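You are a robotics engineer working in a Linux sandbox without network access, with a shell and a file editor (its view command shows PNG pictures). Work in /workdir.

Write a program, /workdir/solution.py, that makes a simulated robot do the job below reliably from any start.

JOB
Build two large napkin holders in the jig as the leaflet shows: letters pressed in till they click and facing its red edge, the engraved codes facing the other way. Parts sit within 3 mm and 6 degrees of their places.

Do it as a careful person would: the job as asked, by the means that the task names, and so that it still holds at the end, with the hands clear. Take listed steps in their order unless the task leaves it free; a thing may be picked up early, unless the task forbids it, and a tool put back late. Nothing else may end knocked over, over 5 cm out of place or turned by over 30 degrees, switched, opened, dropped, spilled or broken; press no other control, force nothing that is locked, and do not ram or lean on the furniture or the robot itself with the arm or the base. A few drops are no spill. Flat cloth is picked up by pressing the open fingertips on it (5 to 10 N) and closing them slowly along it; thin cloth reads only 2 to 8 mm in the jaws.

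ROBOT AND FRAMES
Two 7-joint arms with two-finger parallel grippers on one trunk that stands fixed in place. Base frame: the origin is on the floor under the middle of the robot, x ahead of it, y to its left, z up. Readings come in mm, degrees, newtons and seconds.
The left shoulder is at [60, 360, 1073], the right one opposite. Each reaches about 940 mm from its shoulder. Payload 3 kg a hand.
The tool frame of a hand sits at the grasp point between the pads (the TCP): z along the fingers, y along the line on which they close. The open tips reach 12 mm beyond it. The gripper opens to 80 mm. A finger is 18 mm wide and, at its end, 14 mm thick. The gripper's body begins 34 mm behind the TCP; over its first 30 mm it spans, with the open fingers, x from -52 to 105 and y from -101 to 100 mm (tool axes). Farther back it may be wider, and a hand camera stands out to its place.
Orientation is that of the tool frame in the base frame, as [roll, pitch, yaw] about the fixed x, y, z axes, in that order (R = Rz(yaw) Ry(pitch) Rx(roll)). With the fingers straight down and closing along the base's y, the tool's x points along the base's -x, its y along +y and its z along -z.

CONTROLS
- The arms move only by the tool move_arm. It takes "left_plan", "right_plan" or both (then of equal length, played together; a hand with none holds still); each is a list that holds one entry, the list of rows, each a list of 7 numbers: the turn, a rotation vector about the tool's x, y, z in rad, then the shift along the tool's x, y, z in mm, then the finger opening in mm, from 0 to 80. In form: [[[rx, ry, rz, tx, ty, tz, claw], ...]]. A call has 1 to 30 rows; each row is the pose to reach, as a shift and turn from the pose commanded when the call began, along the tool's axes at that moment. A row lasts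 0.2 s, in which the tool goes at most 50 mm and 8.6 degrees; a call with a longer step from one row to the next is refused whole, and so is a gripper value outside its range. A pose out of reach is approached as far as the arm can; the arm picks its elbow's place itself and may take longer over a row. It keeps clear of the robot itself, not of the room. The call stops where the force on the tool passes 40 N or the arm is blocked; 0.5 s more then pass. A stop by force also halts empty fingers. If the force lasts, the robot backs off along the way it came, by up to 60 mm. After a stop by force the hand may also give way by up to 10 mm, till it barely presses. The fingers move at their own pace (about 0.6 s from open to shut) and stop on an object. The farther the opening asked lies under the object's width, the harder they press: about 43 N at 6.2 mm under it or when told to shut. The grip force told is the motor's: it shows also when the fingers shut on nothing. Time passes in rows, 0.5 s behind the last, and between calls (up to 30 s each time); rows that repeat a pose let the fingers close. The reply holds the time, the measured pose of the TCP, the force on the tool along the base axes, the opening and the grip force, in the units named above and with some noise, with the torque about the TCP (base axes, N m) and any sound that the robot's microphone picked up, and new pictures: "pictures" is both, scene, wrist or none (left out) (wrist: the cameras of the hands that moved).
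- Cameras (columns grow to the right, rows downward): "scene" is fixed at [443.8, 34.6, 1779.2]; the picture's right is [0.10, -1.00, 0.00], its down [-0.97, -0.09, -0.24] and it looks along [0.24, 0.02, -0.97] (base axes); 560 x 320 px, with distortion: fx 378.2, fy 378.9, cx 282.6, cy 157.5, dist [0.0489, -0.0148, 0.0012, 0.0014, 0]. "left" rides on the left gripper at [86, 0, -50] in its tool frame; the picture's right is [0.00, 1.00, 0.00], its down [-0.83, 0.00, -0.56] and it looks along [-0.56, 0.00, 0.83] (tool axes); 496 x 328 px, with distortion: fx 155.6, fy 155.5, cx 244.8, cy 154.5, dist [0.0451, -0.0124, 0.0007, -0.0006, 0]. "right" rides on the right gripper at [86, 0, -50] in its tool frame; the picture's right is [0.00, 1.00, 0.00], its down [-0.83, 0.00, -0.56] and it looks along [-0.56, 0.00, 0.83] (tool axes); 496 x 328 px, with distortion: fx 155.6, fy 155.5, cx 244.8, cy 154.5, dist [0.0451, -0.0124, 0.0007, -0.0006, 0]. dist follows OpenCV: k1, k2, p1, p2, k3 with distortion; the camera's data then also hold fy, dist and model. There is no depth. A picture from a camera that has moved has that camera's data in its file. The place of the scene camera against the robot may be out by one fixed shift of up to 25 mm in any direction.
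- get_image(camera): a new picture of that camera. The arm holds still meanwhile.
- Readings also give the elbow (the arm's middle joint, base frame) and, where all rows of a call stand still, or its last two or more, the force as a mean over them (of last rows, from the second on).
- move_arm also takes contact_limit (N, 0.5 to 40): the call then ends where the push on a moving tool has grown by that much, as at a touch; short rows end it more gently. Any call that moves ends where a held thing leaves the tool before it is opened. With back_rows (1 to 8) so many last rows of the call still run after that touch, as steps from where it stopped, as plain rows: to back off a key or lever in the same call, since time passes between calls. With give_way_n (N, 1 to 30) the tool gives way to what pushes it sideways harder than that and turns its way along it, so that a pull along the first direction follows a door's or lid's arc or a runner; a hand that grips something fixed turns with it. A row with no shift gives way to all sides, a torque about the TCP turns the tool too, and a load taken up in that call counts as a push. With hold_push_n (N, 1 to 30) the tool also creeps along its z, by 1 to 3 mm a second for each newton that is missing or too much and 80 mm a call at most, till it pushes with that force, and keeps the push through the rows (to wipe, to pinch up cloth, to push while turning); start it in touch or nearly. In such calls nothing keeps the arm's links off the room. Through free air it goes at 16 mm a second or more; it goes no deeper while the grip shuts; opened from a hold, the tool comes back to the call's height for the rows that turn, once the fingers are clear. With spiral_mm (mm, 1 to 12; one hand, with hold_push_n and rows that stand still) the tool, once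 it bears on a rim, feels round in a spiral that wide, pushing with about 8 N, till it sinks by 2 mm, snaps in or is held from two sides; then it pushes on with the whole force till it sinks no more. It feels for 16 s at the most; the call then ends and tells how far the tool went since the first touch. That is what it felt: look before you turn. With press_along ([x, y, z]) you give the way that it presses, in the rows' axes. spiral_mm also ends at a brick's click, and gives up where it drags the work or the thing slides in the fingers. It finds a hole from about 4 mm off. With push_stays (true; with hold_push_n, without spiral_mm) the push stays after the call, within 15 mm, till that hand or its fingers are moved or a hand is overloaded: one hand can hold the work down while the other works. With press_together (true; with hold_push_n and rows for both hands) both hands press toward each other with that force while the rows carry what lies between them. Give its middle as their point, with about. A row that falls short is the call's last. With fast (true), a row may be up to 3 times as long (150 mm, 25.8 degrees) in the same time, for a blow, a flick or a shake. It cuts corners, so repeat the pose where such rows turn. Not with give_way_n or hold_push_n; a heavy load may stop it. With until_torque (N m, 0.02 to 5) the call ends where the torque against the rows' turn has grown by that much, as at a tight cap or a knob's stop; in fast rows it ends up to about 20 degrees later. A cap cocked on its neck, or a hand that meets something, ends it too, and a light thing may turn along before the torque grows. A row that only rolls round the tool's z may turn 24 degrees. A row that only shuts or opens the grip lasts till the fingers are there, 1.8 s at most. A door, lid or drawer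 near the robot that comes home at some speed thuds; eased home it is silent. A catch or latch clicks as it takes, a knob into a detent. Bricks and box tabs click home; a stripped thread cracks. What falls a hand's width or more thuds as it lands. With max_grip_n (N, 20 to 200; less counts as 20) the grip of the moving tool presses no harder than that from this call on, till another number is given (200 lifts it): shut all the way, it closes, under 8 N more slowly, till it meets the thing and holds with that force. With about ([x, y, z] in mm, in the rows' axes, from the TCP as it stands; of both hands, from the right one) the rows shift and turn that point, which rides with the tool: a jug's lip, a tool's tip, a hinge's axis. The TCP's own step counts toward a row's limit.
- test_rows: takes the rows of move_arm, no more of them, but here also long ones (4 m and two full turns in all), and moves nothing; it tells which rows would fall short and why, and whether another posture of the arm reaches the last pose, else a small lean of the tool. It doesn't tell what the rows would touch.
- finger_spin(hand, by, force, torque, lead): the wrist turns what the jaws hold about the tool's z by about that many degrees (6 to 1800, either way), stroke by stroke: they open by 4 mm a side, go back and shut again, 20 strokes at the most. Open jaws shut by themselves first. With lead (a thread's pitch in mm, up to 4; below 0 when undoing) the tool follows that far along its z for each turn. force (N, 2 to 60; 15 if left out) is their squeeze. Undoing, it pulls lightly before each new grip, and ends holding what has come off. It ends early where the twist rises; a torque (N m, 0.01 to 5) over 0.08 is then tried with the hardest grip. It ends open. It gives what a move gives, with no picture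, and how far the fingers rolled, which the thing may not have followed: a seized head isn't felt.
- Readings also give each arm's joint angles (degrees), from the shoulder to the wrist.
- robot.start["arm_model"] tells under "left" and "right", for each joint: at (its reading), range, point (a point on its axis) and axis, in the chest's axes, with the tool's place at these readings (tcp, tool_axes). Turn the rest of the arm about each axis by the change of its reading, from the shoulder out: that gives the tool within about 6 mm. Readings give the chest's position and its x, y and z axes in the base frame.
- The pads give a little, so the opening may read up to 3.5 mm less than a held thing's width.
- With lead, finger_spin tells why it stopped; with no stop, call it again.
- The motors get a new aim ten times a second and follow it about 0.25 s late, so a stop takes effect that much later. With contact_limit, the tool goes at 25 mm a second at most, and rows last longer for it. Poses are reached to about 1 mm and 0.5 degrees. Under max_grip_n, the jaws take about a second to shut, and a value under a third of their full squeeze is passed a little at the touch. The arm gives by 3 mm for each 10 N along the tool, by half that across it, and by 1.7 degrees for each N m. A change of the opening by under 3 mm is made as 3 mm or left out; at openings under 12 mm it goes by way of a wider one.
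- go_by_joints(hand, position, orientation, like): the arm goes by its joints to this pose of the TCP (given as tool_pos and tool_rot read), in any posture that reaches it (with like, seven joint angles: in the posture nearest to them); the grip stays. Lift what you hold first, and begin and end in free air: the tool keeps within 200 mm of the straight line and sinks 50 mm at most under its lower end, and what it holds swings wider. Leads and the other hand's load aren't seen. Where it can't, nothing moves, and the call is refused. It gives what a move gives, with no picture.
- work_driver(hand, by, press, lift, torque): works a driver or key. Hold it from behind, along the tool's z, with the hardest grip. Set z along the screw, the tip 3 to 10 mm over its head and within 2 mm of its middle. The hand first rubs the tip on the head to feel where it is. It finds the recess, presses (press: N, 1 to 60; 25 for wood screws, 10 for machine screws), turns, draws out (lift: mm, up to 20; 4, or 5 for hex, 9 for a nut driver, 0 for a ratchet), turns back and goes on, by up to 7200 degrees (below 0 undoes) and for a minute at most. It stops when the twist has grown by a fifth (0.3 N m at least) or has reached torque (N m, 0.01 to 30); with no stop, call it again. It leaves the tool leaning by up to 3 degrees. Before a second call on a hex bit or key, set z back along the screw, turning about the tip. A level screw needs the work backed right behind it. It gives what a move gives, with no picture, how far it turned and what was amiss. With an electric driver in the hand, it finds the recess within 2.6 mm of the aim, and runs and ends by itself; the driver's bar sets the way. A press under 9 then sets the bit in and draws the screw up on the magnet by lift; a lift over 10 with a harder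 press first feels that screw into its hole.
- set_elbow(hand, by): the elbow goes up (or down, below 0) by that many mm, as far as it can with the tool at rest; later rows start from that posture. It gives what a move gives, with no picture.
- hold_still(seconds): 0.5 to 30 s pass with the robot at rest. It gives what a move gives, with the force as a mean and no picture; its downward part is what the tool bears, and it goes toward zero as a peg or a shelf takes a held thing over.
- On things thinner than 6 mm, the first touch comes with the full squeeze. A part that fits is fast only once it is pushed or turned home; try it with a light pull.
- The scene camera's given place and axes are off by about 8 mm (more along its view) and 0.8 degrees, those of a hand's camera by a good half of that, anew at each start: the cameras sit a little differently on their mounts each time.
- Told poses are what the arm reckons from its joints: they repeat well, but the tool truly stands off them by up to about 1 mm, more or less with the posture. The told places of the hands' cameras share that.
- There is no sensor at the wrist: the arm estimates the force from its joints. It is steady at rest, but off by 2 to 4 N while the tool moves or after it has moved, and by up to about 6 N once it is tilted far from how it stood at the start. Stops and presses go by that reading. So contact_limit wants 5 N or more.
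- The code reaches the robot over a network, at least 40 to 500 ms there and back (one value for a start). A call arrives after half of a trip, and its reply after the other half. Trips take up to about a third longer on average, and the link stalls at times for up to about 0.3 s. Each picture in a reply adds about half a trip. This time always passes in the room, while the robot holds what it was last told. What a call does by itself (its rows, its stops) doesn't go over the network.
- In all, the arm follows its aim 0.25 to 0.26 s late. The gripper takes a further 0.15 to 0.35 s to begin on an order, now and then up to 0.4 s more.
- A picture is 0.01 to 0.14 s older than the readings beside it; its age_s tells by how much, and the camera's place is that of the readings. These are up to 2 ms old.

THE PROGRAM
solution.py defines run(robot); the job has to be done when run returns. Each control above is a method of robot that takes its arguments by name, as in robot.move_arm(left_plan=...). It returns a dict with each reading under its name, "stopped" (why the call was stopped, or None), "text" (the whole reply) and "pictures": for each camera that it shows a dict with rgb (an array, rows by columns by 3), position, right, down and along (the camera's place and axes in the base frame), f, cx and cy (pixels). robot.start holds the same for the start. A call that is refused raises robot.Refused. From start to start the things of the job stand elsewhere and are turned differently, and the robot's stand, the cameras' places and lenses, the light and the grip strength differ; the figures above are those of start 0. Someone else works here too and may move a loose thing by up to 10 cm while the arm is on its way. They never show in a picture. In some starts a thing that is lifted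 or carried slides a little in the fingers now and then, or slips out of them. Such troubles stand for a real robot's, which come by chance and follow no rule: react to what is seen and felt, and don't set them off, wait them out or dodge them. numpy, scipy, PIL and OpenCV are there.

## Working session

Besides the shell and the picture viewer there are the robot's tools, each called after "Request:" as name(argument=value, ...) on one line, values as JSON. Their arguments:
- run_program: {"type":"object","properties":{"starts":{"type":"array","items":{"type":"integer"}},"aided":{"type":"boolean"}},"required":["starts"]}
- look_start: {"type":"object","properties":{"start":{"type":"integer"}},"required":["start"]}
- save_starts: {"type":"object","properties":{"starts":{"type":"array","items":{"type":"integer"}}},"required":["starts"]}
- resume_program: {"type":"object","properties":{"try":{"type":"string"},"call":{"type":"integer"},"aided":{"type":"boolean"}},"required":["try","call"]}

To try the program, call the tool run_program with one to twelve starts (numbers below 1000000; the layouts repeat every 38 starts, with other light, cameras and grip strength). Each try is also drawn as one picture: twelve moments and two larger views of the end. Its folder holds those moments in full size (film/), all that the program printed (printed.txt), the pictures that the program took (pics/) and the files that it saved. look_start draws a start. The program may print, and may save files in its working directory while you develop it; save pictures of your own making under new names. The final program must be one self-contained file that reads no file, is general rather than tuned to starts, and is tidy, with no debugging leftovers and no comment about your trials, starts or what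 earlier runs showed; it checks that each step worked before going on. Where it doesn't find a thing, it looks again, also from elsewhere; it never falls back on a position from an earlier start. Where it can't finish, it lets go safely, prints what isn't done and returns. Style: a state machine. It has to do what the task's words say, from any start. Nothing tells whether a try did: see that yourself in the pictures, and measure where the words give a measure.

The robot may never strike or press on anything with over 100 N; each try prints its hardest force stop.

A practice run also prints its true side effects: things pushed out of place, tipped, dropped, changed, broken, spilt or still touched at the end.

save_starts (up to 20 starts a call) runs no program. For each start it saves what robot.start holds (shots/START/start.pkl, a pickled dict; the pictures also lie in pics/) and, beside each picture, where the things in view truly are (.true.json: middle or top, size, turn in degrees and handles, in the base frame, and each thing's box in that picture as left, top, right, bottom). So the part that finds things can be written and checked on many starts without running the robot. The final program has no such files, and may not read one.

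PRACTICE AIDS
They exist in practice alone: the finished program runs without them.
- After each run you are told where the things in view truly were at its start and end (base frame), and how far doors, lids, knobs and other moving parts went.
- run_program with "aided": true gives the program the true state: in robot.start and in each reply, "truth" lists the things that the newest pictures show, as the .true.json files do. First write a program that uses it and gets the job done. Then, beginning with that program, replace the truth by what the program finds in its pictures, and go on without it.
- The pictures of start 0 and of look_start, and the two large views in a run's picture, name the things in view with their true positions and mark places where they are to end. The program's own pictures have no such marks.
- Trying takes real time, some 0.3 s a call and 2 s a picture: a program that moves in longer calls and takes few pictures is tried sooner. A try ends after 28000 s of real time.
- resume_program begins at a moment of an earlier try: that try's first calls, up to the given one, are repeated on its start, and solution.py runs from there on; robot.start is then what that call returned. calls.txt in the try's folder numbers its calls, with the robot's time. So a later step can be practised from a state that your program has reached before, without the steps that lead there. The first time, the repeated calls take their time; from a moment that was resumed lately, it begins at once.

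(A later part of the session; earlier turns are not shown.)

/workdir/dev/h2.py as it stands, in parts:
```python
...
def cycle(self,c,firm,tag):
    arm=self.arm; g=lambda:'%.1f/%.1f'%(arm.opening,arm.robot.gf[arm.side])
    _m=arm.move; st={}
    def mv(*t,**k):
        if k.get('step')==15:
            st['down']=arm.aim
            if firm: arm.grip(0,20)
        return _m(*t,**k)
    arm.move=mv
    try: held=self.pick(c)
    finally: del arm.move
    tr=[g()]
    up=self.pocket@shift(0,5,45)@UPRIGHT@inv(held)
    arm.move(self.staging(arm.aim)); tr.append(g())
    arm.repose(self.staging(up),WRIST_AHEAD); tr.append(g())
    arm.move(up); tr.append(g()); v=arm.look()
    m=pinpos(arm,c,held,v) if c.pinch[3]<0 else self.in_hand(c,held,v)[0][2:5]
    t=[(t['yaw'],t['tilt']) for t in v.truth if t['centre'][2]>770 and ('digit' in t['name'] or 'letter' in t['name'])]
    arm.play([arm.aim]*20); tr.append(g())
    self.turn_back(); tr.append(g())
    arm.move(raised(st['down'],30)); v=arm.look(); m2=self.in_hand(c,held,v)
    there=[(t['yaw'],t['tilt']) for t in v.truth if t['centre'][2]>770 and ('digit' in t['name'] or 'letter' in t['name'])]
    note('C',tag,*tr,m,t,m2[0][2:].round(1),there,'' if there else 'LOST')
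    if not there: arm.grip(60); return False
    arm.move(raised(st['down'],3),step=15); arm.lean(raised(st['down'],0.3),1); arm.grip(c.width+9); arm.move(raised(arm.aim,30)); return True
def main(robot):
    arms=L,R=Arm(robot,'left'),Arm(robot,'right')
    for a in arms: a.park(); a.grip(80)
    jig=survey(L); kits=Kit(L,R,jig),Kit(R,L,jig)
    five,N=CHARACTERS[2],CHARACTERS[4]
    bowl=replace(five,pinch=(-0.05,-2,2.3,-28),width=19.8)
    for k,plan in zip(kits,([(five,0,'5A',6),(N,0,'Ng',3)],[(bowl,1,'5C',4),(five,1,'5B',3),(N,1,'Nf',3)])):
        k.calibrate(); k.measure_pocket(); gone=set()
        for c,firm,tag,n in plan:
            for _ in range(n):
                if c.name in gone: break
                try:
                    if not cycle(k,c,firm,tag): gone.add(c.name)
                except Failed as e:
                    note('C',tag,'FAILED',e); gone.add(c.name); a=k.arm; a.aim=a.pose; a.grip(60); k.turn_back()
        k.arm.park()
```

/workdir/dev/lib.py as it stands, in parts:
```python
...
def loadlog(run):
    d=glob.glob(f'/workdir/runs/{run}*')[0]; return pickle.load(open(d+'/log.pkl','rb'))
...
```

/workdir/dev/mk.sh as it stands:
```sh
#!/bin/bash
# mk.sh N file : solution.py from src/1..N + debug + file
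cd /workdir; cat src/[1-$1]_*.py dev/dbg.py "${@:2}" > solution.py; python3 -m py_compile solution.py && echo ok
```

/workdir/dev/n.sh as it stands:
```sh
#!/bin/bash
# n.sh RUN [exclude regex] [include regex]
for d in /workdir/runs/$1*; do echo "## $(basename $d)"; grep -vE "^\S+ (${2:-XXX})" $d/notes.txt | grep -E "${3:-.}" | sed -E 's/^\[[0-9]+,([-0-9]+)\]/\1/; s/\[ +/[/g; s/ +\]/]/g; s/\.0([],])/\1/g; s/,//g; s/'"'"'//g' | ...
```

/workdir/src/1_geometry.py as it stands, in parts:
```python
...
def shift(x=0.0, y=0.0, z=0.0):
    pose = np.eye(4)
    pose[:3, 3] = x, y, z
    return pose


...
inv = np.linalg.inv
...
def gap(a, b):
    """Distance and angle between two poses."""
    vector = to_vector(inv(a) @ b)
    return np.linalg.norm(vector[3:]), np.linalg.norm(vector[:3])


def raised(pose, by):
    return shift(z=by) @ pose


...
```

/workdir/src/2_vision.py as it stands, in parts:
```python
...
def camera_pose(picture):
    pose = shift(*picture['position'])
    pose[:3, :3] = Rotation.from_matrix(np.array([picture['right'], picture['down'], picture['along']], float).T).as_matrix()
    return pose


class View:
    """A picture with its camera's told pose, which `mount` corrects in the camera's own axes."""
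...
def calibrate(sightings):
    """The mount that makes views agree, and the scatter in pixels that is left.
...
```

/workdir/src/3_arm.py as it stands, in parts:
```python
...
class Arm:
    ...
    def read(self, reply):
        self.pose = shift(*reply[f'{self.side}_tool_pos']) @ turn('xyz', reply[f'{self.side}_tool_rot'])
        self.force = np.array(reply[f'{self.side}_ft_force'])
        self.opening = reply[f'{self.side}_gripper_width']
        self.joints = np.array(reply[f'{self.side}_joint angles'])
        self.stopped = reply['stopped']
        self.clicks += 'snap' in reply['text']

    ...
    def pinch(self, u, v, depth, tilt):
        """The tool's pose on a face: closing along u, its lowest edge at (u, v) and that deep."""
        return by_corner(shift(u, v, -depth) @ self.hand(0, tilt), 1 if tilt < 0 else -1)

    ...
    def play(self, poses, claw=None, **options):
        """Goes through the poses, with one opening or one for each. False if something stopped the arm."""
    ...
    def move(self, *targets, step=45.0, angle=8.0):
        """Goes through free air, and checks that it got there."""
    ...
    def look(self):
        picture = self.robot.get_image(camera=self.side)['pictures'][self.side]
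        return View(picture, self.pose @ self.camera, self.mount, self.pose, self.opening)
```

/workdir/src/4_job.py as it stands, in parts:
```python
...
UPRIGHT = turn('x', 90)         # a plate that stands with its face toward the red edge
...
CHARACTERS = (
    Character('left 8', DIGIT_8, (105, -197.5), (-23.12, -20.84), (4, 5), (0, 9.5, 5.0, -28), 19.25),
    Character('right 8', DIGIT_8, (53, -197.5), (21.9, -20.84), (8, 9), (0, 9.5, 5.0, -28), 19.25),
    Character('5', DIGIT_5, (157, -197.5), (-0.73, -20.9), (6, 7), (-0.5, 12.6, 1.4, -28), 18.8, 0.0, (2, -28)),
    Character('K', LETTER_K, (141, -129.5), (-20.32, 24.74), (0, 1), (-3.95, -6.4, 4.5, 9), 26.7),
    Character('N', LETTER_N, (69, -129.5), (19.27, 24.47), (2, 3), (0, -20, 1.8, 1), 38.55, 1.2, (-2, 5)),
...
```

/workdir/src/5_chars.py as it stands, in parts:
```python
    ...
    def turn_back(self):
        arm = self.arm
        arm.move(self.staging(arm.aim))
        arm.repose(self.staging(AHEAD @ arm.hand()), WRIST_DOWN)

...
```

Request:
run_program(starts=[0,1,2,9,13], aided=true)

```text
start 0: the program ran to its end; ended at 421 s after 239 calls; force stops 1, the hardest at 40 N; side effects: none; picture: runs/062_start0/film.png
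truly, at the start (base frame, mm): large slotted foot middle [605.0, 370.0, 758.0], turned -90.0 degrees; large engraved plate middle [695.0, 370.0, 804.0], turned -90.0 degrees; large drilled plate middle [828.0, 370.0, 797.0], turned -90.0 degrees; large slotted foot middle [605.0, -260.0, 758.0], turned -90.0 degrees; large engraved plate middle [695.0, -260.0, 804.0], turned -90.0 degrees; large drilled plate middle [827.0, -260.0, 797.0], turned -90.0 degrees; large letter k middle [676.0, 196.0, 755.0], turned -90.0 degrees; large letter n middle [676.0, 124.0, 755.0], turned -90.0 degrees; large digit eight middle [608.0, 160.0, 755.0], turned -90.0 degrees; large digit five middle [608.0, 212.0, 755.0], turned -90.0 degrees; large digit eight middle [608.0, 108.0, 755.0], turned -90.0 degrees; large letter k middle [676.0, -86.0, 755.0], turned -90.0 degrees; large letter n middle [676.0, -14.0, 755.0], turned -90.0 degrees; large digit eight middle [608.0, 2.0, 755.0], turned -90.0 degrees; large digit five middle [608.0, -102.0, 755.0], turned -90.0 degrees; large digit eight middle [608.0, -50.0, 755.0], turned -90.0 degrees
truly, at the end (base frame, mm): large slotted foot middle [605.0, 370.0, 758.0], turned -90.0 degrees; large engraved plate middle [695.0, 370.0, 804.0], turned -90.0 degrees; large drilled plate middle [828.0, 370.0, 797.0], turned -90.0 degrees; large slotted foot middle [605.0, -260.0, 758.0], turned -90.0 degrees; large engraved plate middle [695.0, -260.0, 804.0], turned -90.0 degrees; large drilled plate middle [827.0, -260.0, 797.0], turned -90.0 degrees; large letter k middle [676.0, 196.0, 755.0], turned -89.0 degrees; large letter n middle [790.0, 146.0, 775.0], turned -90.0 degrees; large digit eight middle [608.0, 160.0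, 755.0], turned -90.0 degrees; large digit five middle [675.0, 166.0, 751.0], turned 87.0 degrees; large digit eight middle [608.0, 108.0, 755.0], turned -90.0 degrees; large letter k middle [676.0, -86.0, 755.0], turned -90.0 degrees; large letter n middle [796.0, -35.0, 775.0], turned -90.0 degrees; large digit eight middle [608.0, 2.0, 755.0], turned -90.0 degrees; large digit five middle [598.0, -103.0, 755.0], turned -107.0 degrees; large digit eight middle [612.0, -49.0, 755.0], turned -91.0 degrees
ALL DONE

start 1: the program ran to its end; ended at 534 s after 311 calls; force stops 2, the hardest at 40 N; side effects: none; picture: runs/062_start1/film.png
truly, at the start (base frame, mm): large slotted foot middle [555.0, 320.0, 758.0], turned -90.0 degrees; large engraved plate middle [645.0, 320.0, 804.0], turned -90.0 degrees; large drilled plate middle [778.0, 320.0, 797.0], turned -90.0 degrees; large slotted foot middle [555.0, -310.0, 758.0], turned -90.0 degrees; large engraved plate middle [645.0, -310.0, 804.0], turned -90.0 degrees; large drilled plate middle [778.0, -310.0, 797.0], turned -90.0 degrees; large letter k middle [626.0, 146.0, 755.0], turned -90.0 degrees; large letter n middle [626.0, 74.0, 755.0], turned -90.0 degrees; large digit eight middle [558.0, 110.0, 755.0], turned -90.0 degrees; large digit five middle [558.0, 162.0, 755.0], turned -90.0 degrees; large digit eight middle [558.0, 58.0, 755.0], turned -90.0 degrees; large letter k middle [626.0, -136.0, 755.0], turned -90.0 degrees; large letter n middle [626.0, -64.0, 755.0], turned -90.0 degrees; large digit eight middle [558.0, -48.0, 755.0], turned -90.0 degrees; large digit five middle [558.0, -152.0, 755.0], turned -90.0 degrees; large digit eight middle [558.0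, -100.0, 755.0], turned -90.0 degrees
truly, at the end (base frame, mm): large slotted foot middle [555.0, 320.0, 758.0], turned -90.0 degrees; large engraved plate middle [645.0, 320.0, 804.0], turned -90.0 degrees; large drilled plate middle [778.0, 320.0, 797.0], turned -90.0 degrees; large slotted foot middle [555.0, -310.0, 758.0], turned -90.0 degrees; large engraved plate middle [645.0, -310.0, 804.0], turned -90.0 degrees; large drilled plate middle [778.0, -310.0, 797.0], turned -90.0 degrees; large letter k middle [626.0, 146.0, 755.0], turned -90.0 degrees; large letter n middle [627.0, 74.0, 755.0], turned -90.0 degrees; large digit eight middle [558.0, 110.0, 755.0], turned -90.0 degrees; large digit five middle [558.0, 162.0, 755.0], turned -89.0 degrees; large digit eight middle [558.0, 58.0, 755.0], turned -90.0 degrees; large letter k middle [626.0, -136.0, 755.0], turned -90.0 degrees; large letter n middle [746.0, -83.0, 775.0], turned -90.0 degrees; large digit eight middle [558.0, -48.0, 755.0], turned -90.0 degrees; large digit five middle [554.0, -156.0, 755.0], turned -86.0 degrees; large digit eight middle [558.0, -101.0, 755.0], turned -90.0 degrees
ALL DONE

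start 2: the program ran to its end; ended at 686 s after 322 calls; force stops 1, the hardest at 40 N; side effects: none; picture: runs/062_start2/film.png
truly, at the start (base frame, mm): large slotted foot middle [555.0, 270.0, 758.0], turned -90.0 degrees; large engraved plate middle [645.0, 270.0, 804.0], turned -90.0 degrees; large drilled plate middle [778.0, 270.0, 797.0], turned -90.0 degrees; large slotted foot middle [555.0, -360.0, 758.0], turned -90.0 degrees; large engraved plate middle [645.0, -360.0, 804.0], turned -90.0 degrees; large drilled plate middle [777.0, -360.0, 797.0], turned -90.0 degrees; large letter k middle [626.0, 96.0, 755.0], turned -90.0 degrees; large letter n middle [626.0, 24.0, 755.0], turned -90.0 degrees; large digit eight middle [558.0, 60.0, 755.0], turned -90.0 degrees; large digit five middle [558.0, 112.0, 755.0], turned -90.0 degrees; large digit eight middle [558.0, 8.0, 755.0], turned -90.0 degrees; large letter k middle [626.0, -186.0, 755.0], turned -90.0 degrees; large letter n middle [626.0, -114.0, 755.0], turned -90.0 degrees; large digit eight middle [558.0, -98.0, 755.0], turned -90.0 degrees; large digit five middle [558.0, -202.0, 755.0], turned -90.0 degrees; large digit eight middle [558.0, -150.0, 755.0], turned -90.0 degrees
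truly, at the end (base frame, mm): large slotted foot middle [555.0, 270.0, 758.0], turned -90.0 degrees; large engraved plate middle [645.0, 270.0, 804.0], turned -90.0 degrees; large drilled plate middle [778.0, 270.0, 797.0], turned -90.0 degrees; large slotted foot middle [555.0, -360.0, 758.0], turned -90.0 degrees; large engraved plate middle [645.0, -360.0, 804.0], turned -90.0 degrees; large drilled plate middle [777.0, -360.0, 797.0], turned -90.0 degrees; large letter k middle [626.0, 96.0, 755.0], turned -90.0 degrees; large letter n middle [740.0, 45.0, 775.0], turned -91.0 degrees; large digit eight middle [558.0, 60.0, 755.0], turned -90.0 degrees; large digit five middle [585.0, 100.0, 757.0], turned 129.0 degrees; large digit eight middle [558.0, 8.0, 755.0], turned -90.0 degrees; large letter k middle [626.0, -186.0, 755.0], turned -90.0 degrees; large letter n middle [744.0, -133.0, 775.0], turned -90.0 degrees; large digit eight middle [558.0, -98.0, 755.0], turned -90.0 degrees; large digit five middle [549.0, -217.0, 753.0], turned -107.0 degrees; large digit eight middle [559.0, -150.0, 755.0], turned -91.0 degrees
ALL DONE

start 9: the program ran to its end; ended at 684 s after 391 calls; force stops 2, the hardest at 40 N; side effects: none; picture: runs/062_start9/film.png
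truly, at the start (base frame, mm): large slotted foot middle [505.0, 220.0, 758.0], turned -90.0 degrees; large engraved plate middle [595.0, 220.0, 804.0], turned -90.0 degrees; large drilled plate middle [728.0, 220.0, 797.0], turned -90.0 degrees; large slotted foot middle [505.0, -410.0, 758.0], turned -90.0 degrees; large engraved plate middle [595.0, -410.0, 804.0], turned -90.0 degrees; large drilled plate middle [728.0, -410.0, 797.0], turned -90.0 degrees; large letter k middle [576.0, 46.0, 755.0], turned -90.0 degrees; large letter n middle [576.0, -26.0, 755.0], turned -90.0 degrees; large digit eight middle [508.0, 10.0, 755.0], turned -90.0 degrees; large digit five middle [508.0, 62.0, 755.0], turned -90.0 degrees; large digit eight middle [508.0, -42.0, 755.0], turned -90.0 degrees; large letter k middle [576.0, -236.0, 755.0], turned -90.0 degrees; large letter n middle [576.0, -164.0, 755.0], turned -90.0 degrees; large digit eight middle [508.0, -148.0, 755.0], turned -90.0 degrees; large digit five middle [508.0, -252.0, 755.0], turned -90.0 degrees; large digit eight middle [508.0, -200.0, 755.0], turned -90.0 degrees
truly, at the end (base frame, mm): large slotted foot middle [505.0, 220.0, 758.0], turned -90.0 degrees; large engraved plate middle [595.0, 220.0, 804.0], turned -90.0 degrees; large drilled plate middle [728.0, 220.0, 797.0], turned -90.0 degrees; large slotted foot middle [505.0, -410.0, 758.0], turned -90.0 degrees; large engraved plate middle [595.0, -410.0, 804.0], turned -90.0 degrees; large drilled plate middle [728.0, -410.0, 797.0], turned -90.0 degrees; large letter k middle [576.0, 46.0, 755.0], turned -90.0 degrees; large letter n middle [692.0, -7.0, 775.0], turned -89.0 degrees; large digit eight middle [508.0, 10.0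, 755.0], turned -90.0 degrees; large digit five middle [507.0, 60.0, 755.0], turned -88.0 degrees; large digit eight middle [508.0, -42.0, 755.0], turned -90.0 degrees; large letter k middle [576.0, -236.0, 755.0], turned -90.0 degrees; large letter n middle [695.0, -185.0, 775.0], turned -91.0 degrees; large digit eight middle [508.0, -148.0, 755.0], turned -90.0 degrees; large digit five middle [517.0, -261.0, 753.0], turned -49.0 degrees; large digit eight middle [509.0, -200.0, 755.0], turned -91.0 degrees
ALL DONE

start 13: the program crashed; ended at 277 s after 161 calls; force stops 0; side effects: nh sign03 is still touched; picture: runs/062_start13/film.png
truly, at the start (base frame, mm): large slotted foot middle [605.0, 220.0, 758.0], turned -90.0 degrees; large engraved plate middle [695.0, 220.0, 804.0], turned -90.0 degrees; large drilled plate middle [828.0, 220.0, 797.0], turned -90.0 degrees; large slotted foot middle [605.0, -410.0, 758.0], turned -90.0 degrees; large engraved plate middle [695.0, -410.0, 804.0], turned -90.0 degrees; large drilled plate middle [827.0, -410.0, 797.0], turned -90.0 degrees; large letter k middle [676.0, 46.0, 755.0], turned -90.0 degrees; large letter n middle [676.0, -26.0, 755.0], turned -90.0 degrees; large digit eight middle [608.0, 10.0, 755.0], turned -90.0 degrees; large digit five middle [608.0, 62.0, 755.0], turned -90.0 degrees; large digit eight middle [608.0, -42.0, 755.0], turned -90.0 degrees; large letter k middle [676.0, -236.0, 755.0], turned -90.0 degrees; large letter n middle [676.0, -164.0, 755.0], turned -90.0 degrees; large digit eight middle [608.0, -148.0, 755.0], turned -90.0 degrees; large digit five middle [608.0, -252.0, 755.0], turned -90.0 degrees; large digit eight middle [608.0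, -200.0, 755.0], turned -90.0 degrees
truly, at the end (base frame, mm): large slotted foot middle [605.0, 220.0, 758.0], turned -90.0 degrees; large engraved plate middle [695.0, 220.0, 804.0], turned -90.0 degrees; large drilled plate middle [828.0, 220.0, 797.0], turned -90.0 degrees; large slotted foot middle [605.0, -410.0, 758.0], turned -90.0 degrees; large engraved plate middle [695.0, -410.0, 804.0], turned -90.0 degrees; large drilled plate middle [827.0, -410.0, 797.0], turned -90.0 degrees; large letter k middle [676.0, 46.0, 755.0], turned -90.0 degrees; large letter n middle [676.0, -26.0, 755.0], turned -90.0 degrees; large digit eight middle [608.0, 10.0, 755.0], turned -90.0 degrees; large digit five middle [652.0, -22.0, 897.0], turned -90.0 degrees; large digit eight middle [608.0, -42.0, 755.0], turned -90.0 degrees; large letter k middle [676.0, -236.0, 755.0], turned -90.0 degrees; large letter n middle [676.0, -164.0, 755.0], turned -90.0 degrees; large digit eight middle [608.0, -148.0, 755.0], turned -90.0 degrees; large digit five middle [608.0, -252.0, 755.0], turned -90.0 degrees; large digit eight middle [608.0, -200.0, 755.0], turned -90.0 degrees
Traceback (most recent call last):
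  File "solution.py", line 1136, in run
    try: main(Counting(robot)); print('ALL DONE')
         ~~~~^^^^^^^^^^^^^^^^^
  File "solution.py", line 1182, in main
    if not cycle(k,c,firm,tag): gone.add(c.name)
           ~~~~~^^^^^^^^^^^^^^
  File "solution.py", line 1159, in cycle
    arm.repose(self.staging(up),WRIST_AHEAD); tr.append(g())
    ~~~~~~~~~~^^^^^^^^^^^^^^^^^^^^^^^^^^^^^^
  File "solution.py", line 521, in repose
    self.read(self.robot.go_by_joints(hand=self.side, position=target[:3, 3].tolist(),
              ~~~~~~~~~~~~~~~~~~~~~~~^^^^^^^^^^^^^^^^^^^^^^^^^^^^^^^^^^^^^^^^^^^^^^^^^
  File "solution.py", line 1105, in call
    reply=getattr(s.r,n)(**k); CALLS[0]+=1; s.last=reply
Refused: it found no way there; nothing moved
```

```bash
cd /workdir; W=150 dev/n.sh 062 'XX' ' C |!' | sed 's/the commanded.*//'
```

```text
## 062_start0
19 C 5A 18.5/1.9 18.5/2.2 18.5/1.7 18.5/2.1 18.5/1.8 18.5/1.9 [0.2 0.2 0.89] [(-90 90)] [0. 0. -0. 0.1] [(-89 0)] 
23 ! go_by_joints heard: thud
25 C 5A 18.5/1.7 18.5/1.7 18.1/0.0 18.1/0.0 18.1/0.0 18.1/0.0 [-2.4 3.4 0.13] [] [-0. 0. 0. 0.] [] LOST
29 ! move_arm stopped in row 6 (left hand): the force on the tool passed its limit at 40 N (the readings are from after the stop); 
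29 C Ng FAILED the left arm did not get to its pose (stopped in row 6 (left hand): the force on the tool passed its limit at 40 N (the readings are fr
48 C 5C 17.8/19.4 17.8/19.8 17.8/19.3 17.8/19.8 17.8/19.9 17.8/19.6 [2.2 0.8 0.89] [(-90 90) (-90 90)] [-0. 0. 0. -0.4] [(-90 90) (-97 0)] 
51 ! move_arm stopped in row 2 (right hand): the held thing left the tool; 
51 C 5C FAILED the right arm did not get to its pose (stopped in row 2 (right hand): the held thing left the tool; 
55 ! move_arm the right wrist leant on something up to 27 N | stopped in row 6 (right hand): the arm was blocked (hand on something outside); the comm
55 C Nf FAILED the right arm did not get to its pose (stopped in row 6 (right hand): the arm was blocked (hand on something outside); 
## 062_start1
19 C 5A 18.4/1.3 18.4/0.9 18.4/1.2 18.4/1.7 18.4/1.3 18.4/2.2 [0.4 0.8 0.9] [(-91 90)] [0. -0. 0. -0.4] [(-89 1)] 
25 C 5A 18.4/1.4 18.4/1.9 18.4/2.0 18.4/1.1 18.4/1.1 18.4/1.0 [0.4 1. 0.89] [(-90 86)] [0. -0. 0. -0.9] [(-89 4)] 
31 C 5A 18.4/1.8 18.4/1.0 18.4/1.3 18.4/1.4 18.4/1.5 18.4/1.0 [0.2 0.4 0.9] [(-90 90)] [0. -0. 0. -0.2] [(-90 0)] 
37 C 5A 18.0/0.1 18.0/0.0 18.0/0.1 18.0/0.1 18.0/0.1 18.0/0.2 [-1.2 -1.6 0.06] [] [0. -0. -0. 1.9] [] LOST
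41 ! move_arm stopped in row 6 (left hand): the force on the tool passed its limit at 40 N (the readings are from after the stop); 
41 C Ng FAILED the left arm did not get to its pose (stopped in row 6 (left hand): the force on the tool passed its limit at 40 N (the readings are fr
60 C 5C 17.9/16.5 17.9/16.6 17.9/16.4 17.9/16.3 17.9/15.9 17.9/16.6 [2.6 -1.2 0.9] [(-90 93)] [-0. -0. -0. 1.7] [(-98 3)] 
63 ! move_arm stopped in row 1 (right hand): the force on the tool passed its limit at 40 N (the readings are from after the stop); 
66 C 5C 0.0/0.1 0.0/0.1 0.0/0.0 0.0/0.0 0.0/0.1 0.0/0.0 [-2.4 -3. 0.12] [] [0. 0. 0. 0.] [] LOST
70 ! move_arm the right wrist leant on something up to 46 N | stopped in row 6 (right hand): the arm was blocked; 
70 C Nf FAILED the right arm did not get to its pose (stopped in row 6 (right hand): the arm was blocked; 
70 ! move_arm the right wrist leant on something up to 12 N
70 ! move_arm the right wrist leant on something up to 10 N
## 062_start13
17 ! move_arm left hand out of reach approached as far as the arm can: row 4 (row 4: the arm is stretched; short by 8.0 mm and 0.0 degrees)
17 ! move_arm left hand out of reach approached as far as the arm can: row 1 (row 1: the arm is stretched; short by 6.0 mm and 0.0 degrees)
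19 C 5A 18.5/2.1 18.5/1.1 18.5/1.4 18.5/1.6 18.5/1.1 18.5/1.5 [0. 0.4 0.9] [(-91 90)] [-0. 0. 0. -0.2] [(-90 1)] 
23 ! move_arm left hand out of reach approached as far as the arm can: row 4 (row 4: the arm is stretched; short by 7.0 mm and 0.0 degrees)
23 ! move_arm left hand out of reach approached as far as the arm can: row 1 (row 1: the arm is stretched; short by 5.0 mm and 0.0 degrees)
25 C 5A 18.5/1.7 18.5/1.4 18.5/1.6 18.5/1.8 18.5/1.3 18.5/1.5 [0. 0.4 0.9] [(-91 90)] [0. 0. 0. -0.1] [(-90 1)] 
29 ! move_arm left hand out of reach approached as far as the arm can: row 4 (row 4: the arm is stretched; short by 6.0 mm and 0.0 degrees)
31 C 5A 18.5/1.4 18.5/1.6 18.5/1.3 18.5/1.5 18.5/0.9 18.5/1.3 [0. 0.4 0.89] [(-91 90)] [0. 0. 0. -0.3] [(-89 0)] 
35 ! move_arm left hand out of reach approached as far as the arm can: row 4 (row 4: the arm is stretched; short by 6.0 mm and 0.0 degrees)
## 062_start2
19 C 5A 18.4/1.8 18.4/1.2 18.4/1.7 18.4/1.5 18.4/1.6 18.4/1.7 [0. 0.4 0.9] [(-90 90)] [0. 0. 0. -0.3] [(-90 1)] 
25 C 5A 18.4/1.4 18.4/1.5 18.4/2.1 18.4/1.5 18.4/2.1 18.4/1.2 [0.2 0.6 0.9] [(-91 90)] [-0. 0. 0. -0.4] [(-89 1)] 
31 C 5A 18.4/2.5 18.4/1.7 18.4/2.3 18.4/1.4 18.4/1.9 18.4/1.9 [-0. 1. 0.89] [(-90 90)] [0. 0. 0. -0.6] [(-90 0)] 
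37 C 5A 18.4/1.2 18.4/1.7 18.4/2.2 18.4/1.8 18.4/1.7 18.4/2.0 [-0. 0.8 0.83] [(-90 109)] [-0. 0. 0. 0.] [] LOST
41 ! move_arm stopped in row 6 (left hand): the force on the tool passed its limit at 40 N (the readings are from after the stop); 
41 C Ng FAILED the left arm did not get to its pose (stopped in row 6 (left hand): the force on the tool passed its limit at 40 N (the readings are fr
60 C 5C 5.0/23.0 5.0/22.9 5.0/23.0 5.0/22.4 5.0/22.7 5.0/22.1 [0.2 0. 0.15] [(-91 90) (-90 90)] [-0. -0. -0. 1.2] [(-91 90) (-90 0)] 
66 C 5C 18.1/17.6 18.1/17.3 18.1/17.8 18.1/17.6 18.1/17.7 18.1/17.5 [1.6 0.6 0.9] [(-91 90) (-91 89)] [-0. 0. 0. -0.2] [(-91 90) (-95 1)] 
68 C 5C FAILED not found
72 ! move_arm the right wrist leant on something up to 63 N | stopped in row 6 (right hand): the arm was blocked (hand on something outside); the comm
72 C Nf FAILED the right arm did not get to its pose (stopped in row 6 (right hand): the arm was blocked (hand on something outside); 
72 ! move_arm the right wrist leant on something up to 11 N
72 ! move_arm the right wrist leant on something up to 6 N
## 062_start9
19 C 5A 18.3/2.0 18.3/1.8 18.3/2.3 18.3/1.7 18.3/1.9 18.3/2.0 [0.2 0. 0.91] [(-90 90)] [0. 0. -0. 0.1] [(-89 0)] 
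25 C 5A 18.3/2.0 18.3/1.8 18.3/1.8 18.3/1.8 18.3/1.6 18.3/1.6 [0.2 -0.2 0.9] [(-90 91)] [0. 0. -0. 0.3] [(-88 0)] 
31 C 5A 18.3/1.2 18.3/2.0 18.3/2.3 18.3/1.7 18.3/1.8 18.3/1.9 [0.2 0.4 0.9] [(-90 90)] [0. 0. 0. -0.] [(-88 1)] 
37 C 5A 18.3/1.9 18.3/1.2 18.3/1.9 18.3/1.9 18.3/1.7 18.3/1.7 [-0. 0.4 0.91] [(-90 90)] [0. 0. 0. -0.1] [(-88 1)] 
43 C 5A 18.3/1.6 18.3/1.2 18.3/1.7 18.3/1.8 18.3/1.8 18.3/1.7 [0.2 0.2 0.91] [(-90 90)] [0. 0. -0. 0.1] [(-89 1)] 
49 C 5A 18.3/1.7 18.3/1.9 18.3/2.0 18.3/1.6 18.3/1.4 18.3/1.7 [-0.2 -0. 0.91] [(-89 90)] [0. 0. -0. 0.] [(-88 2)] 
53 ! move_arm stopped in row 6 (left hand): the force on the tool passed its limit at 40 N (the readings are from after the stop); 
53 C Ng FAILED the left arm did not get to its pose (stopped in row 6 (left hand): the force on the tool passed its limit at 40 N (the readings are fr
69 ! move_arm stopped in row 1 (right hand): the force on the tool passed its limit at 40 N (the readings are from after the stop); 
72 C 5C 0.0/4.4 0.0/4.6 0.0/4.3 0.0/4.5 0.0/4.6 0.0/4.6 [1.8 -1.2 0.13] [(-89 90)] [0. -0. 0. 0.] [(-89 90)] 
75 ! move_arm stopped in row 2 (right hand): the held thing left the tool; 
78 C 5C 0.0/33.3 0.0/33.2 0.0/33.1 0.0/33.0 0.0/33.5 0.0/33.3 [1.2 -2. 0.15] [(-89 90)] [-0. -0. 0. 0.] [(-89 90)] 
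80 C 5C FAILED not found
84 ! move_arm the right wrist leant on something up to 58 N | hardest press of base trunk or arm so far: 36 N | stopped in row 6 (right hand): the arm
84 C Nf FAILED the right arm did not get to its pose (stopped in row 6 (right hand): the arm was blocked (hand on something outside); 
84 ! move_arm the right wrist leant on something up to 14 N | hardest press of base trunk or arm so far: 36 N
84 ! move_arm the right wrist leant on something up to 12 N | hardest press of base trunk or arm so far: 36 N
84 ! go_by_joints hardest press of base trunk or arm so far: 36 N
84 ! move_arm hardest press of base trunk or arm so far: 36 N
```

```bash
cd /workdir; cat > /tmp/a.py <<'E'
exec(open('/workdir/dev/lib.py').read())
for run in ('057_start20','057_start27','057_start36'):
    L=loadlog(run)
    for side in ('left','right'):
        I=[i for i,l in enumerate(L) if l['side']==side]
        D=np.array([camera_pose(L[i]['cam'])[:3,3]-L[i]['told'][:3,3] for i in I])
        A=np.array([gap(camera_pose(L[i]['cam']),L[i]['told'])[1] for i in I])
        print(run,side,len(I),'mean',D.mean(0),'sd',D.std(0),'ang',A.mean().round(2),A.max().round(2))
    if run.endswith('20'):
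        for i in range(52,88): print(i,(camera_pose(L[i]['cam'])[:3,3]-L[i]['told'][:3,3]).round(1),end=' ')
        print()
E
python3 /tmp/a.py
```

```text
057_start20 left 63 mean [ 1.63 -0.8   0.49] sd [0.47 0.48 0.56] ang 0.17 0.29
057_start20 right 25 mean [-1.09  1.34 -0.3 ] sd [0.84 0.67 0.4 ] ang 0.12 0.2
52 [ 1.5 -1.  -0.1] 53 [ 1.4 -0.8 -0.5] 54 [ 1.3 -1.  -0.6] 55 [ 1.9 -1.   0.9] 56 [ 1.8 -1.2  0.9] 57 [ 1.7 -1.   0.8] 58 [ 1.9 -1.   0.7] 59 [ 1.8 -0.8  0.7] 60 [ 1.5 -1.1  1. ] 61 [ 1.6 -1.3  0.7] 62 [ 1.9 -0.9  1. ] 63 [ 1.4 -0.8 -0.3] 64 [ 1.6 -1.2 -0.2] 65 [ 1.6 -1.1 -0.3] 66 [ 1.3 -1.3 -0.5] 67 [ 1.9 -0.7  1. ] 68 [ 2.5 -0.2  0.7] 69 [ 1.9 -1.1  0.7] 70 [ 2.  -1.1  1.1] 71 [ 1.9 -1.1  1.1] 72 [ 1.5 -1.2  1.1] 73 [ 1.6 -0.9  1.2] 74 [ 1.6 -0.9  1.3] 75 [ 1.7 -0.8  1.2] 76 [ 1.7 -1.1  0.8] 77 [ 1.9 -1.   0.8] 78 [ 1.7 -1.1  0.8] 79 [ 2.  -1.1  1. ] 80 [ 1.8 -0.9  0.9] 81 [ 1.8 -1.2  1.2] 82 [ 1.6 -1.1  0.8] 83 [ 1.7 -0.9  0.9] 84 [ 2.  -1.   0.9] 85 [ 2.  -1.   0.7] 86 [ 1.8 -1.2  0.8] 87 [ 1.9 -1.1  0.8] 
057_start27 left 77 mean [-0.47 -0.99 -0.12] sd [0.44 0.32 0.26] ang 0.29 0.42
057_start27 right 82 mean [1.02 0.62 0.33] sd [0.43 0.32 0.43] ang 0.24 0.35
057_start36 left 83 mean [0.12 1.31 0.11] sd [0.37 0.41 0.22] ang 0.1 0.2
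057_start36 right 25 mean [-0.26 -1.13  0.02] sd [0.35 0.52 0.24] ang 0.11 0.18
```

```bash
cd /workdir; python3 - <<'E'
s=open('src/3_arm.py').read()
s=s.replace("""        picture = self.robot.get_image(camera=self.side)['pictures'][self.side]
        return View(picture, self.pose @ self.camera, self.mount, self.pose, self.opening)""","""        \"\"\"Comes to rest and takes a picture.\"\"\"
        self.play([self.aim], pictures='wrist')
        return View(self.pictures[self.side], self.pose @ self.camera, self.mount, self.pose, self.opening)""")
s=s.replace("""        self.stopped = reply['stopped']
""","""        self.stopped, self.pictures = reply['stopped'], reply.get('pictures')
""")
open('src/3_arm.py','w').write(s)
s=open('dev/h2.py').read()
s=s.replace("shift(0,5,45)@UPRIGHT@inv(held)","shift(0,-15,40 if c.pinch[3]<0 else 110)@UPRIGHT@inv(held)")
s=s[:s.index("    five,N=")]+'''    low=replace(CHARACTERS[0],pinch=(0,-3.8,2.6,-35),width=20.3); top=replace(CHARACTERS[1],pinch=(0,7.7,3.2,-28)); N=replace(CHARACTERS[4],pinch=(0,-20,2.0,1))
    for k,plan in zip(kits,([(low,1,'low',4),(top,1,'top',3),(N,1,'Nf',4)],[(low,1,'low',4),(top,1,'top',3),(N,0,'Ng',4)])):
'''+s[s.index("        k.calibrate()"):]
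s=s.replace("except Failed as e:","except (Failed,robot.Refused) as e:").replace("k.turn_back()\n","a.move(raised(a.aim,40)); k.turn_back()\n").replace("*tr,m,t,","tr[0],tr[-1],m,t,")
open('dev/h2.py','w').write(s)
E
dev/mk.sh 5 dev/h2.py
```

```text
ok
```

Request:
run_program(starts=[1,2,9], aided=true)

```text
start 1: the program ran to its end; ended at 844 s after 446 calls; force stops 0; side effects: none; picture: runs/063_start1/film.png
truly, at the start (base frame, mm): large slotted foot middle [555.0, 320.0, 758.0], turned -90.0 degrees; large engraved plate middle [645.0, 320.0, 804.0], turned -90.0 degrees; large drilled plate middle [778.0, 320.0, 797.0], turned -90.0 degrees; large slotted foot middle [555.0, -310.0, 758.0], turned -90.0 degrees; large engraved plate middle [645.0, -310.0, 804.0], turned -90.0 degrees; large drilled plate middle [778.0, -310.0, 797.0], turned -90.0 degrees; large letter k middle [626.0, 146.0, 755.0], turned -90.0 degrees; large letter n middle [626.0, 74.0, 755.0], turned -90.0 degrees; large digit eight middle [558.0, 110.0, 755.0], turned -90.0 degrees; large digit five middle [558.0, 162.0, 755.0], turned -90.0 degrees; large digit eight middle [558.0, 58.0, 755.0], turned -90.0 degrees; large letter k middle [626.0, -136.0, 755.0], turned -90.0 degrees; large letter n middle [626.0, -64.0, 755.0], turned -90.0 degrees; large digit eight middle [558.0, -48.0, 755.0], turned -90.0 degrees; large digit five middle [558.0, -152.0, 755.0], turned -90.0 degrees; large digit eight middle [558.0, -100.0, 755.0], turned -90.0 degrees
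truly, at the end (base frame, mm): large slotted foot middle [555.0, 320.0, 758.0], turned -90.0 degrees; large engraved plate middle [645.0, 320.0, 804.0], turned -90.0 degrees; large drilled plate middle [778.0, 320.0, 797.0], turned -90.0 degrees; large slotted foot middle [555.0, -310.0, 758.0], turned -90.0 degrees; large engraved plate middle [645.0, -310.0, 804.0], turned -90.0 degrees; large drilled plate middle [778.0, -310.0, 797.0], turned -90.0 degrees; large letter k middle [627.0, 146.0, 755.0], turned -90.0 degrees; large letter n middle [665.0, 105.0, 750.0], turned -34.0 degrees; large digit eight middle [558.0, 109.0, 755.0], turned -91.0 degrees; large digit five middle [558.0, 162.0, 755.0], turned -90.0 degrees; large digit eight middle [551.0, 134.0, 751.0], turned 113.0 degrees; large letter k middle [631.0, -122.0, 755.0], turned -50.0 degrees; large letter n middle [603.0, -15.0, 750.0], turned -7.0 degrees; large digit eight middle [556.0, -47.0, 755.0], turned -102.0 degrees; large digit five middle [558.0, -152.0, 755.0], turned -90.0 degrees; large digit eight middle [558.0, -100.0, 755.0], turned -90.0 degrees
ALL DONE

start 2: the program ran to its end; ended at 1545 s after 667 calls; force stops 0; side effects: none; picture: runs/063_start2/film.png
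truly, at the start (base frame, mm): large slotted foot middle [555.0, 270.0, 758.0], turned -90.0 degrees; large engraved plate middle [645.0, 270.0, 804.0], turned -90.0 degrees; large drilled plate middle [778.0, 270.0, 797.0], turned -90.0 degrees; large slotted foot middle [555.0, -360.0, 758.0], turned -90.0 degrees; large engraved plate middle [645.0, -360.0, 804.0], turned -90.0 degrees; large drilled plate middle [777.0, -360.0, 797.0], turned -90.0 degrees; large letter k middle [626.0, 96.0, 755.0], turned -90.0 degrees; large letter n middle [626.0, 24.0, 755.0], turned -90.0 degrees; large digit eight middle [558.0, 60.0, 755.0], turned -90.0 degrees; large digit five middle [558.0, 112.0, 755.0], turned -90.0 degrees; large digit eight middle [558.0, 8.0, 755.0], turned -90.0 degrees; large letter k middle [626.0, -186.0, 755.0], turned -90.0 degrees; large letter n middle [626.0, -114.0, 755.0], turned -90.0 degrees; large digit eight middle [558.0, -98.0, 755.0], turned -90.0 degrees; large digit five middle [558.0, -202.0, 755.0], turned -90.0 degrees; large digit eight middle [558.0, -150.0, 755.0], turned -90.0 degrees
truly, at the end (base frame, mm): large slotted foot middle [555.0, 270.0, 758.0], turned -90.0 degrees; large engraved plate middle [645.0, 270.0, 804.0], turned -90.0 degrees; large drilled plate middle [778.0, 270.0, 797.0], turned -90.0 degrees; large slotted foot middle [555.0, -360.0, 758.0], turned -90.0 degrees; large engraved plate middle [645.0, -360.0, 804.0], turned -90.0 degrees; large drilled plate middle [777.0, -360.0, 797.0], turned -90.0 degrees; large letter k middle [626.0, 96.0, 755.0], turned -90.0 degrees; large letter n middle [627.0, 24.0, 755.0], turned -90.0 degrees; large digit eight middle [558.0, 60.0, 755.0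], turned -90.0 degrees; large digit five middle [558.0, 112.0, 755.0], turned -90.0 degrees; large digit eight middle [557.0, 8.0, 755.0], turned -90.0 degrees; large letter k middle [626.0, -186.0, 755.0], turned -90.0 degrees; large letter n middle [626.0, -115.0, 755.0], turned -90.0 degrees; large digit eight middle [558.0, -99.0, 755.0], turned -88.0 degrees; large digit five middle [558.0, -202.0, 755.0], turned -90.0 degrees; large digit eight middle [560.0, -151.0, 755.0], turned -95.0 degrees
ALL DONE

start 9: the program ran to its end; ended at 1152 s after 609 calls; force stops 0; side effects: none; picture: runs/063_start9/film.png
truly, at the start (base frame, mm): large slotted foot middle [505.0, 220.0, 758.0], turned -90.0 degrees; large engraved plate middle [595.0, 220.0, 804.0], turned -90.0 degrees; large drilled plate middle [728.0, 220.0, 797.0], turned -90.0 degrees; large slotted foot middle [505.0, -410.0, 758.0], turned -90.0 degrees; large engraved plate middle [595.0, -410.0, 804.0], turned -90.0 degrees; large drilled plate middle [728.0, -410.0, 797.0], turned -90.0 degrees; large letter k middle [576.0, 46.0, 755.0], turned -90.0 degrees; large letter n middle [576.0, -26.0, 755.0], turned -90.0 degrees; large digit eight middle [508.0, 10.0, 755.0], turned -90.0 degrees; large digit five middle [508.0, 62.0, 755.0], turned -90.0 degrees; large digit eight middle [508.0, -42.0, 755.0], turned -90.0 degrees; large letter k middle [576.0, -236.0, 755.0], turned -90.0 degrees; large letter n middle [576.0, -164.0, 755.0], turned -90.0 degrees; large digit eight middle [508.0, -148.0, 755.0], turned -90.0 degrees; large digit five middle [508.0, -252.0, 755.0], turned -90.0 degrees; large digit eight middle [508.0, -200.0, 755.0], turned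 -90.0 degrees
truly, at the end (base frame, mm): large slotted foot middle [505.0, 220.0, 758.0], turned -90.0 degrees; large engraved plate middle [595.0, 220.0, 804.0], turned -90.0 degrees; large drilled plate middle [728.0, 220.0, 797.0], turned -90.0 degrees; large slotted foot middle [505.0, -410.0, 758.0], turned -90.0 degrees; large engraved plate middle [595.0, -410.0, 804.0], turned -90.0 degrees; large drilled plate middle [728.0, -410.0, 797.0], turned -90.0 degrees; large letter k middle [576.0, 46.0, 755.0], turned -90.0 degrees; large letter n middle [576.0, -27.0, 755.0], turned -90.0 degrees; large digit eight middle [521.0, 10.0, 755.0], turned -107.0 degrees; large digit five middle [508.0, 62.0, 755.0], turned -90.0 degrees; large digit eight middle [509.0, -42.0, 755.0], turned -90.0 degrees; large letter k middle [576.0, -236.0, 755.0], turned -90.0 degrees; large letter n middle [576.0, -165.0, 755.0], turned -90.0 degrees; large digit eight middle [509.0, -149.0, 755.0], turned -90.0 degrees; large digit five middle [508.0, -252.0, 755.0], turned -90.0 degrees; large digit eight middle [504.0, -201.0, 755.0], turned -89.0 degrees
ALL DONE
```

```bash
cd /workdir; W=120 dev/n.sh 063 'XX' ' C |!' | sed 's/the commanded.*//; s/\[-*0\. -*0\. -*0\. /[/'
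```

```text
## 063_start1
15 C low FAILED not found
21 C top 17.9/16.4 17.9/15.9 [-0. 0. 0.92] [(-90 90)] [0.2] [(-90 0)] 
26 ! go_by_joints heard: thud | stopped (left hand): the held thing left the tool; 
26 C top FAILED the left arm was stopped (stopped (left hand): the held thing left the tool; 
32 C Nf 37.6/15.5 37.6/15.3 [-0.35 0.14 -0.32] [(-90 90)] [-0.3 0.1 -0.2 0.] [(-90 0)] 
38 C Nf 37.6/14.8 37.6/15.1 [0.06 0.07 -0.25] [(-90 90)] [-0.1 0. -0.2 0.] [(-90 0)] 
43 C Nf FAILED it found no way there; nothing moved
43 ! move_arm heard: thud
58 C low FAILED not found
64 C top 17.9/15.5 17.2/16.3 [2.8 -0.6 0.91] [(-94 92)] [1.1] [(-109 5)] 
70 C top 17.9/16.5 17.9/16.5 [0. 0.8 0.89] [(-90 90)] [-0.2] [(-102 0)] 
76 C top 17.9/16.2 17.9/16.6 [0. 0.8 0.9] [(-90 90)] [-0.4] [(-102 0)] 
82 C Ng 37.4/26.0 37.4/25.8 [0.32 0.11 0.79] [(-90 90)] [0.1 0. 0.5 0.] [(-90 0)] 
88 C Ng 38.4/1.1 38.4/2.1 [-0.45 0.22 0.76] [(-90 90)] [-0.6 0.1 0.4 0.] [(-90 0)] 
94 C Ng 38.5/0.5 37.4/0.1 [-0.62 0.03 2.96] [] [-1.6 0.6 -2.2 0.] [] LOST
## 063_start2
15 C low FAILED not found
21 C top 17.8/18.0 17.8/17.9 [0.2 0.4 0.9] [(-90 90)] [-0.] [(-89 0)] 
27 C top 17.8/20.4 17.8/19.9 [0. 0.4 0.9] [(-90 90)] [-0.1] [(-90 0)] 
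33 C top 17.8/18.7 17.8/18.5 [0. 0.2 0.91] [(-89 90)] [0.] [(-90 0)] 
39 C Nf 37.4/23.0 37.4/23.0 [-0.04 0.01 0.42] [(-90 90)] [0. 0. 0.4 0.] [(-90 0)] 
45 C Nf 37.5/21.0 37.5/20.8 [-0.65 0.13 0.06] [(-90 90)] [-0.5 0.1 -0. 0.] [(-90 0)] 
51 C Nf 37.6/16.8 37.6/16.2 [0.09 0.02 0.62] [(-90 90)] [0.1 0. 0.7 -0.] [(-90 1)] 
57 C Nf 37.6/16.3 37.6/16.5 [-0.12 -0.02 0.36] [(-90 90)] [-0.1 -0. 0.3 0.] [(-90 0)] 
76 C low 18.8/17.4 18.8/16.3 [0.2 1. 0.92] [(-90 90)] [-0.7] [(-90 0)] 
82 C low 18.8/17.7 18.8/18.3 [0. 0.6 0.92] [(-88 89)] [-0.6] [(-90 2)] 
88 C low 18.6/19.3 18.6/19.4 [0.4 0.4 0.92] [(-89 89)] [-0.4] [(-91 1)] 
94 C low 18.6/16.6 18.6/16.7 [1.4 -0.2 0.91] [(-92 91)] [0.4] [(-95 3)] 
100 C top 17.8/19.4 17.8/20.1 [0.2 1. 0.9] [(-90 90)] [-0.5] [(-90 0)] 
106 C top 17.8/20.4 17.8/19.8 [-0.2 0.8 0.9] [(-88 89)] [-0.6] [(-89 2)] 
112 C top 17.8/19.1 17.8/19.4 [0.2 0.4 0.91] [(-90 90)] [-0.1] [(-88 0)] 
118 C Ng 37.8/10.1 37.8/10.7 [-0.06 0.01 0.72] [(-90 90)] [0.1 0. 0.6 0.] [(-90 0)] 
124 C Ng 38.2/1.9 38.2/1.0 [-0.7 0.02 0.22] [(-90 90)] [-0.3 0.1 0.1 0.] [(-90 0)] 
130 C Ng 37.8/10.0 37.8/9.6 [-0.49 0.1 0.43] [(-90 90)] [-0.4 0.1 0.3 0.] [(-90 0)] 
136 C Ng 38.2/2.2 38.2/3.0 [-0.57 0.09 0.47] [(-90 90)] [-0.4 0.1 0.3 0.] [(-91 0)] 
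## 063_start9
19 C low 0.0/15.8 0.0/15.5 [-3.4 1. 0.13] [] [0.] [] LOST
25 C top 17.7/19.3 17.7/19.6 [0. 0.2 0.9] [(-90 90)] [0.2] [(-90 0)] 
31 C top 17.7/19.9 17.7/20.2 [0. 0.4 0.9] [(-90 90)] [-0.1] [(-89 0)] 
37 C top 17.7/18.6 17.7/17.8 [0. 0.4 0.9] [(-90 90)] [-0.1] [(-90 0)] 
43 C Nf 37.5/20.1 37.5/20.0 [-0.17 -0.11 0.01] [(-91 90)] [-0.1 -0. 0. 0.] [(-90 0)] 
49 C Nf 37.5/20.2 37.5/20.1 [-0.42 -0.06 -0.36] [(-91 90)] [-0.3 -0. -0.4 0.] [(-90 1)] 
55 C Nf 37.5/20.4 37.5/20.6 [-0.76 0.16 -0.02] [(-90 90)] [-0.6 0.1 -0.2 0.] [(-90 0)] 
61 C Nf 37.5/19.6 37.5/19.3 [-0.27 0.02 0.06] [(-90 90)] [-0.2 -0. -0.1 0.] [(-90 0)] 
80 C low 18.6/18.9 18.6/19.8 [-0.8 -1.2 0.91] [(-89 92)] [1.3] [(-88 3)] 
83 ! move_arm stopped in row 3 (right hand): the held thing left the tool; 
86 C low 0.0/31.0 0.0/31.2 [-3.4 -3.4 0.1] [] [0.] [] LOST
92 C top 17.7/19.9 17.7/19.9 [0.2 -0.2 0.9] [(-90 90)] [0.3] [(-90 0)] 
98 C top 17.7/19.5 17.7/19.1 [0. -0.4 0.91] [(-88 89)] [0.6] [(-90 2)] 
104 C top 17.7/19.8 17.7/19.5 [0.2 -0.2 0.9] [(-90 90)] [0.4] [(-90 0)] 
110 C Ng 38.1/2.8 38.1/2.6 [-0.6 0.01 -0.52] [(-91 90)] [-0.5 0.1 -0.7 0.] [(-90 1)] 
116 C Ng 38.4/2.4 38.4/2.6 [0.06 -0.01 -0.34] [(-91 90)] [-0.1 0. -0.5 0.] [(-90 0)] 
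122 C Ng 38.1/2.8 38.1/2.7 [-0.11 0.03 -0.4] [(-91 90)] [-0.1 0. -0.4 0.] [(-90 1)] 
128 C Ng 38.1/2.4 38.1/2.8 [0. 0.05 -0.63] [(-91 90)] [0. 0.1 -0.7 0.] [(-90 0)] 
```

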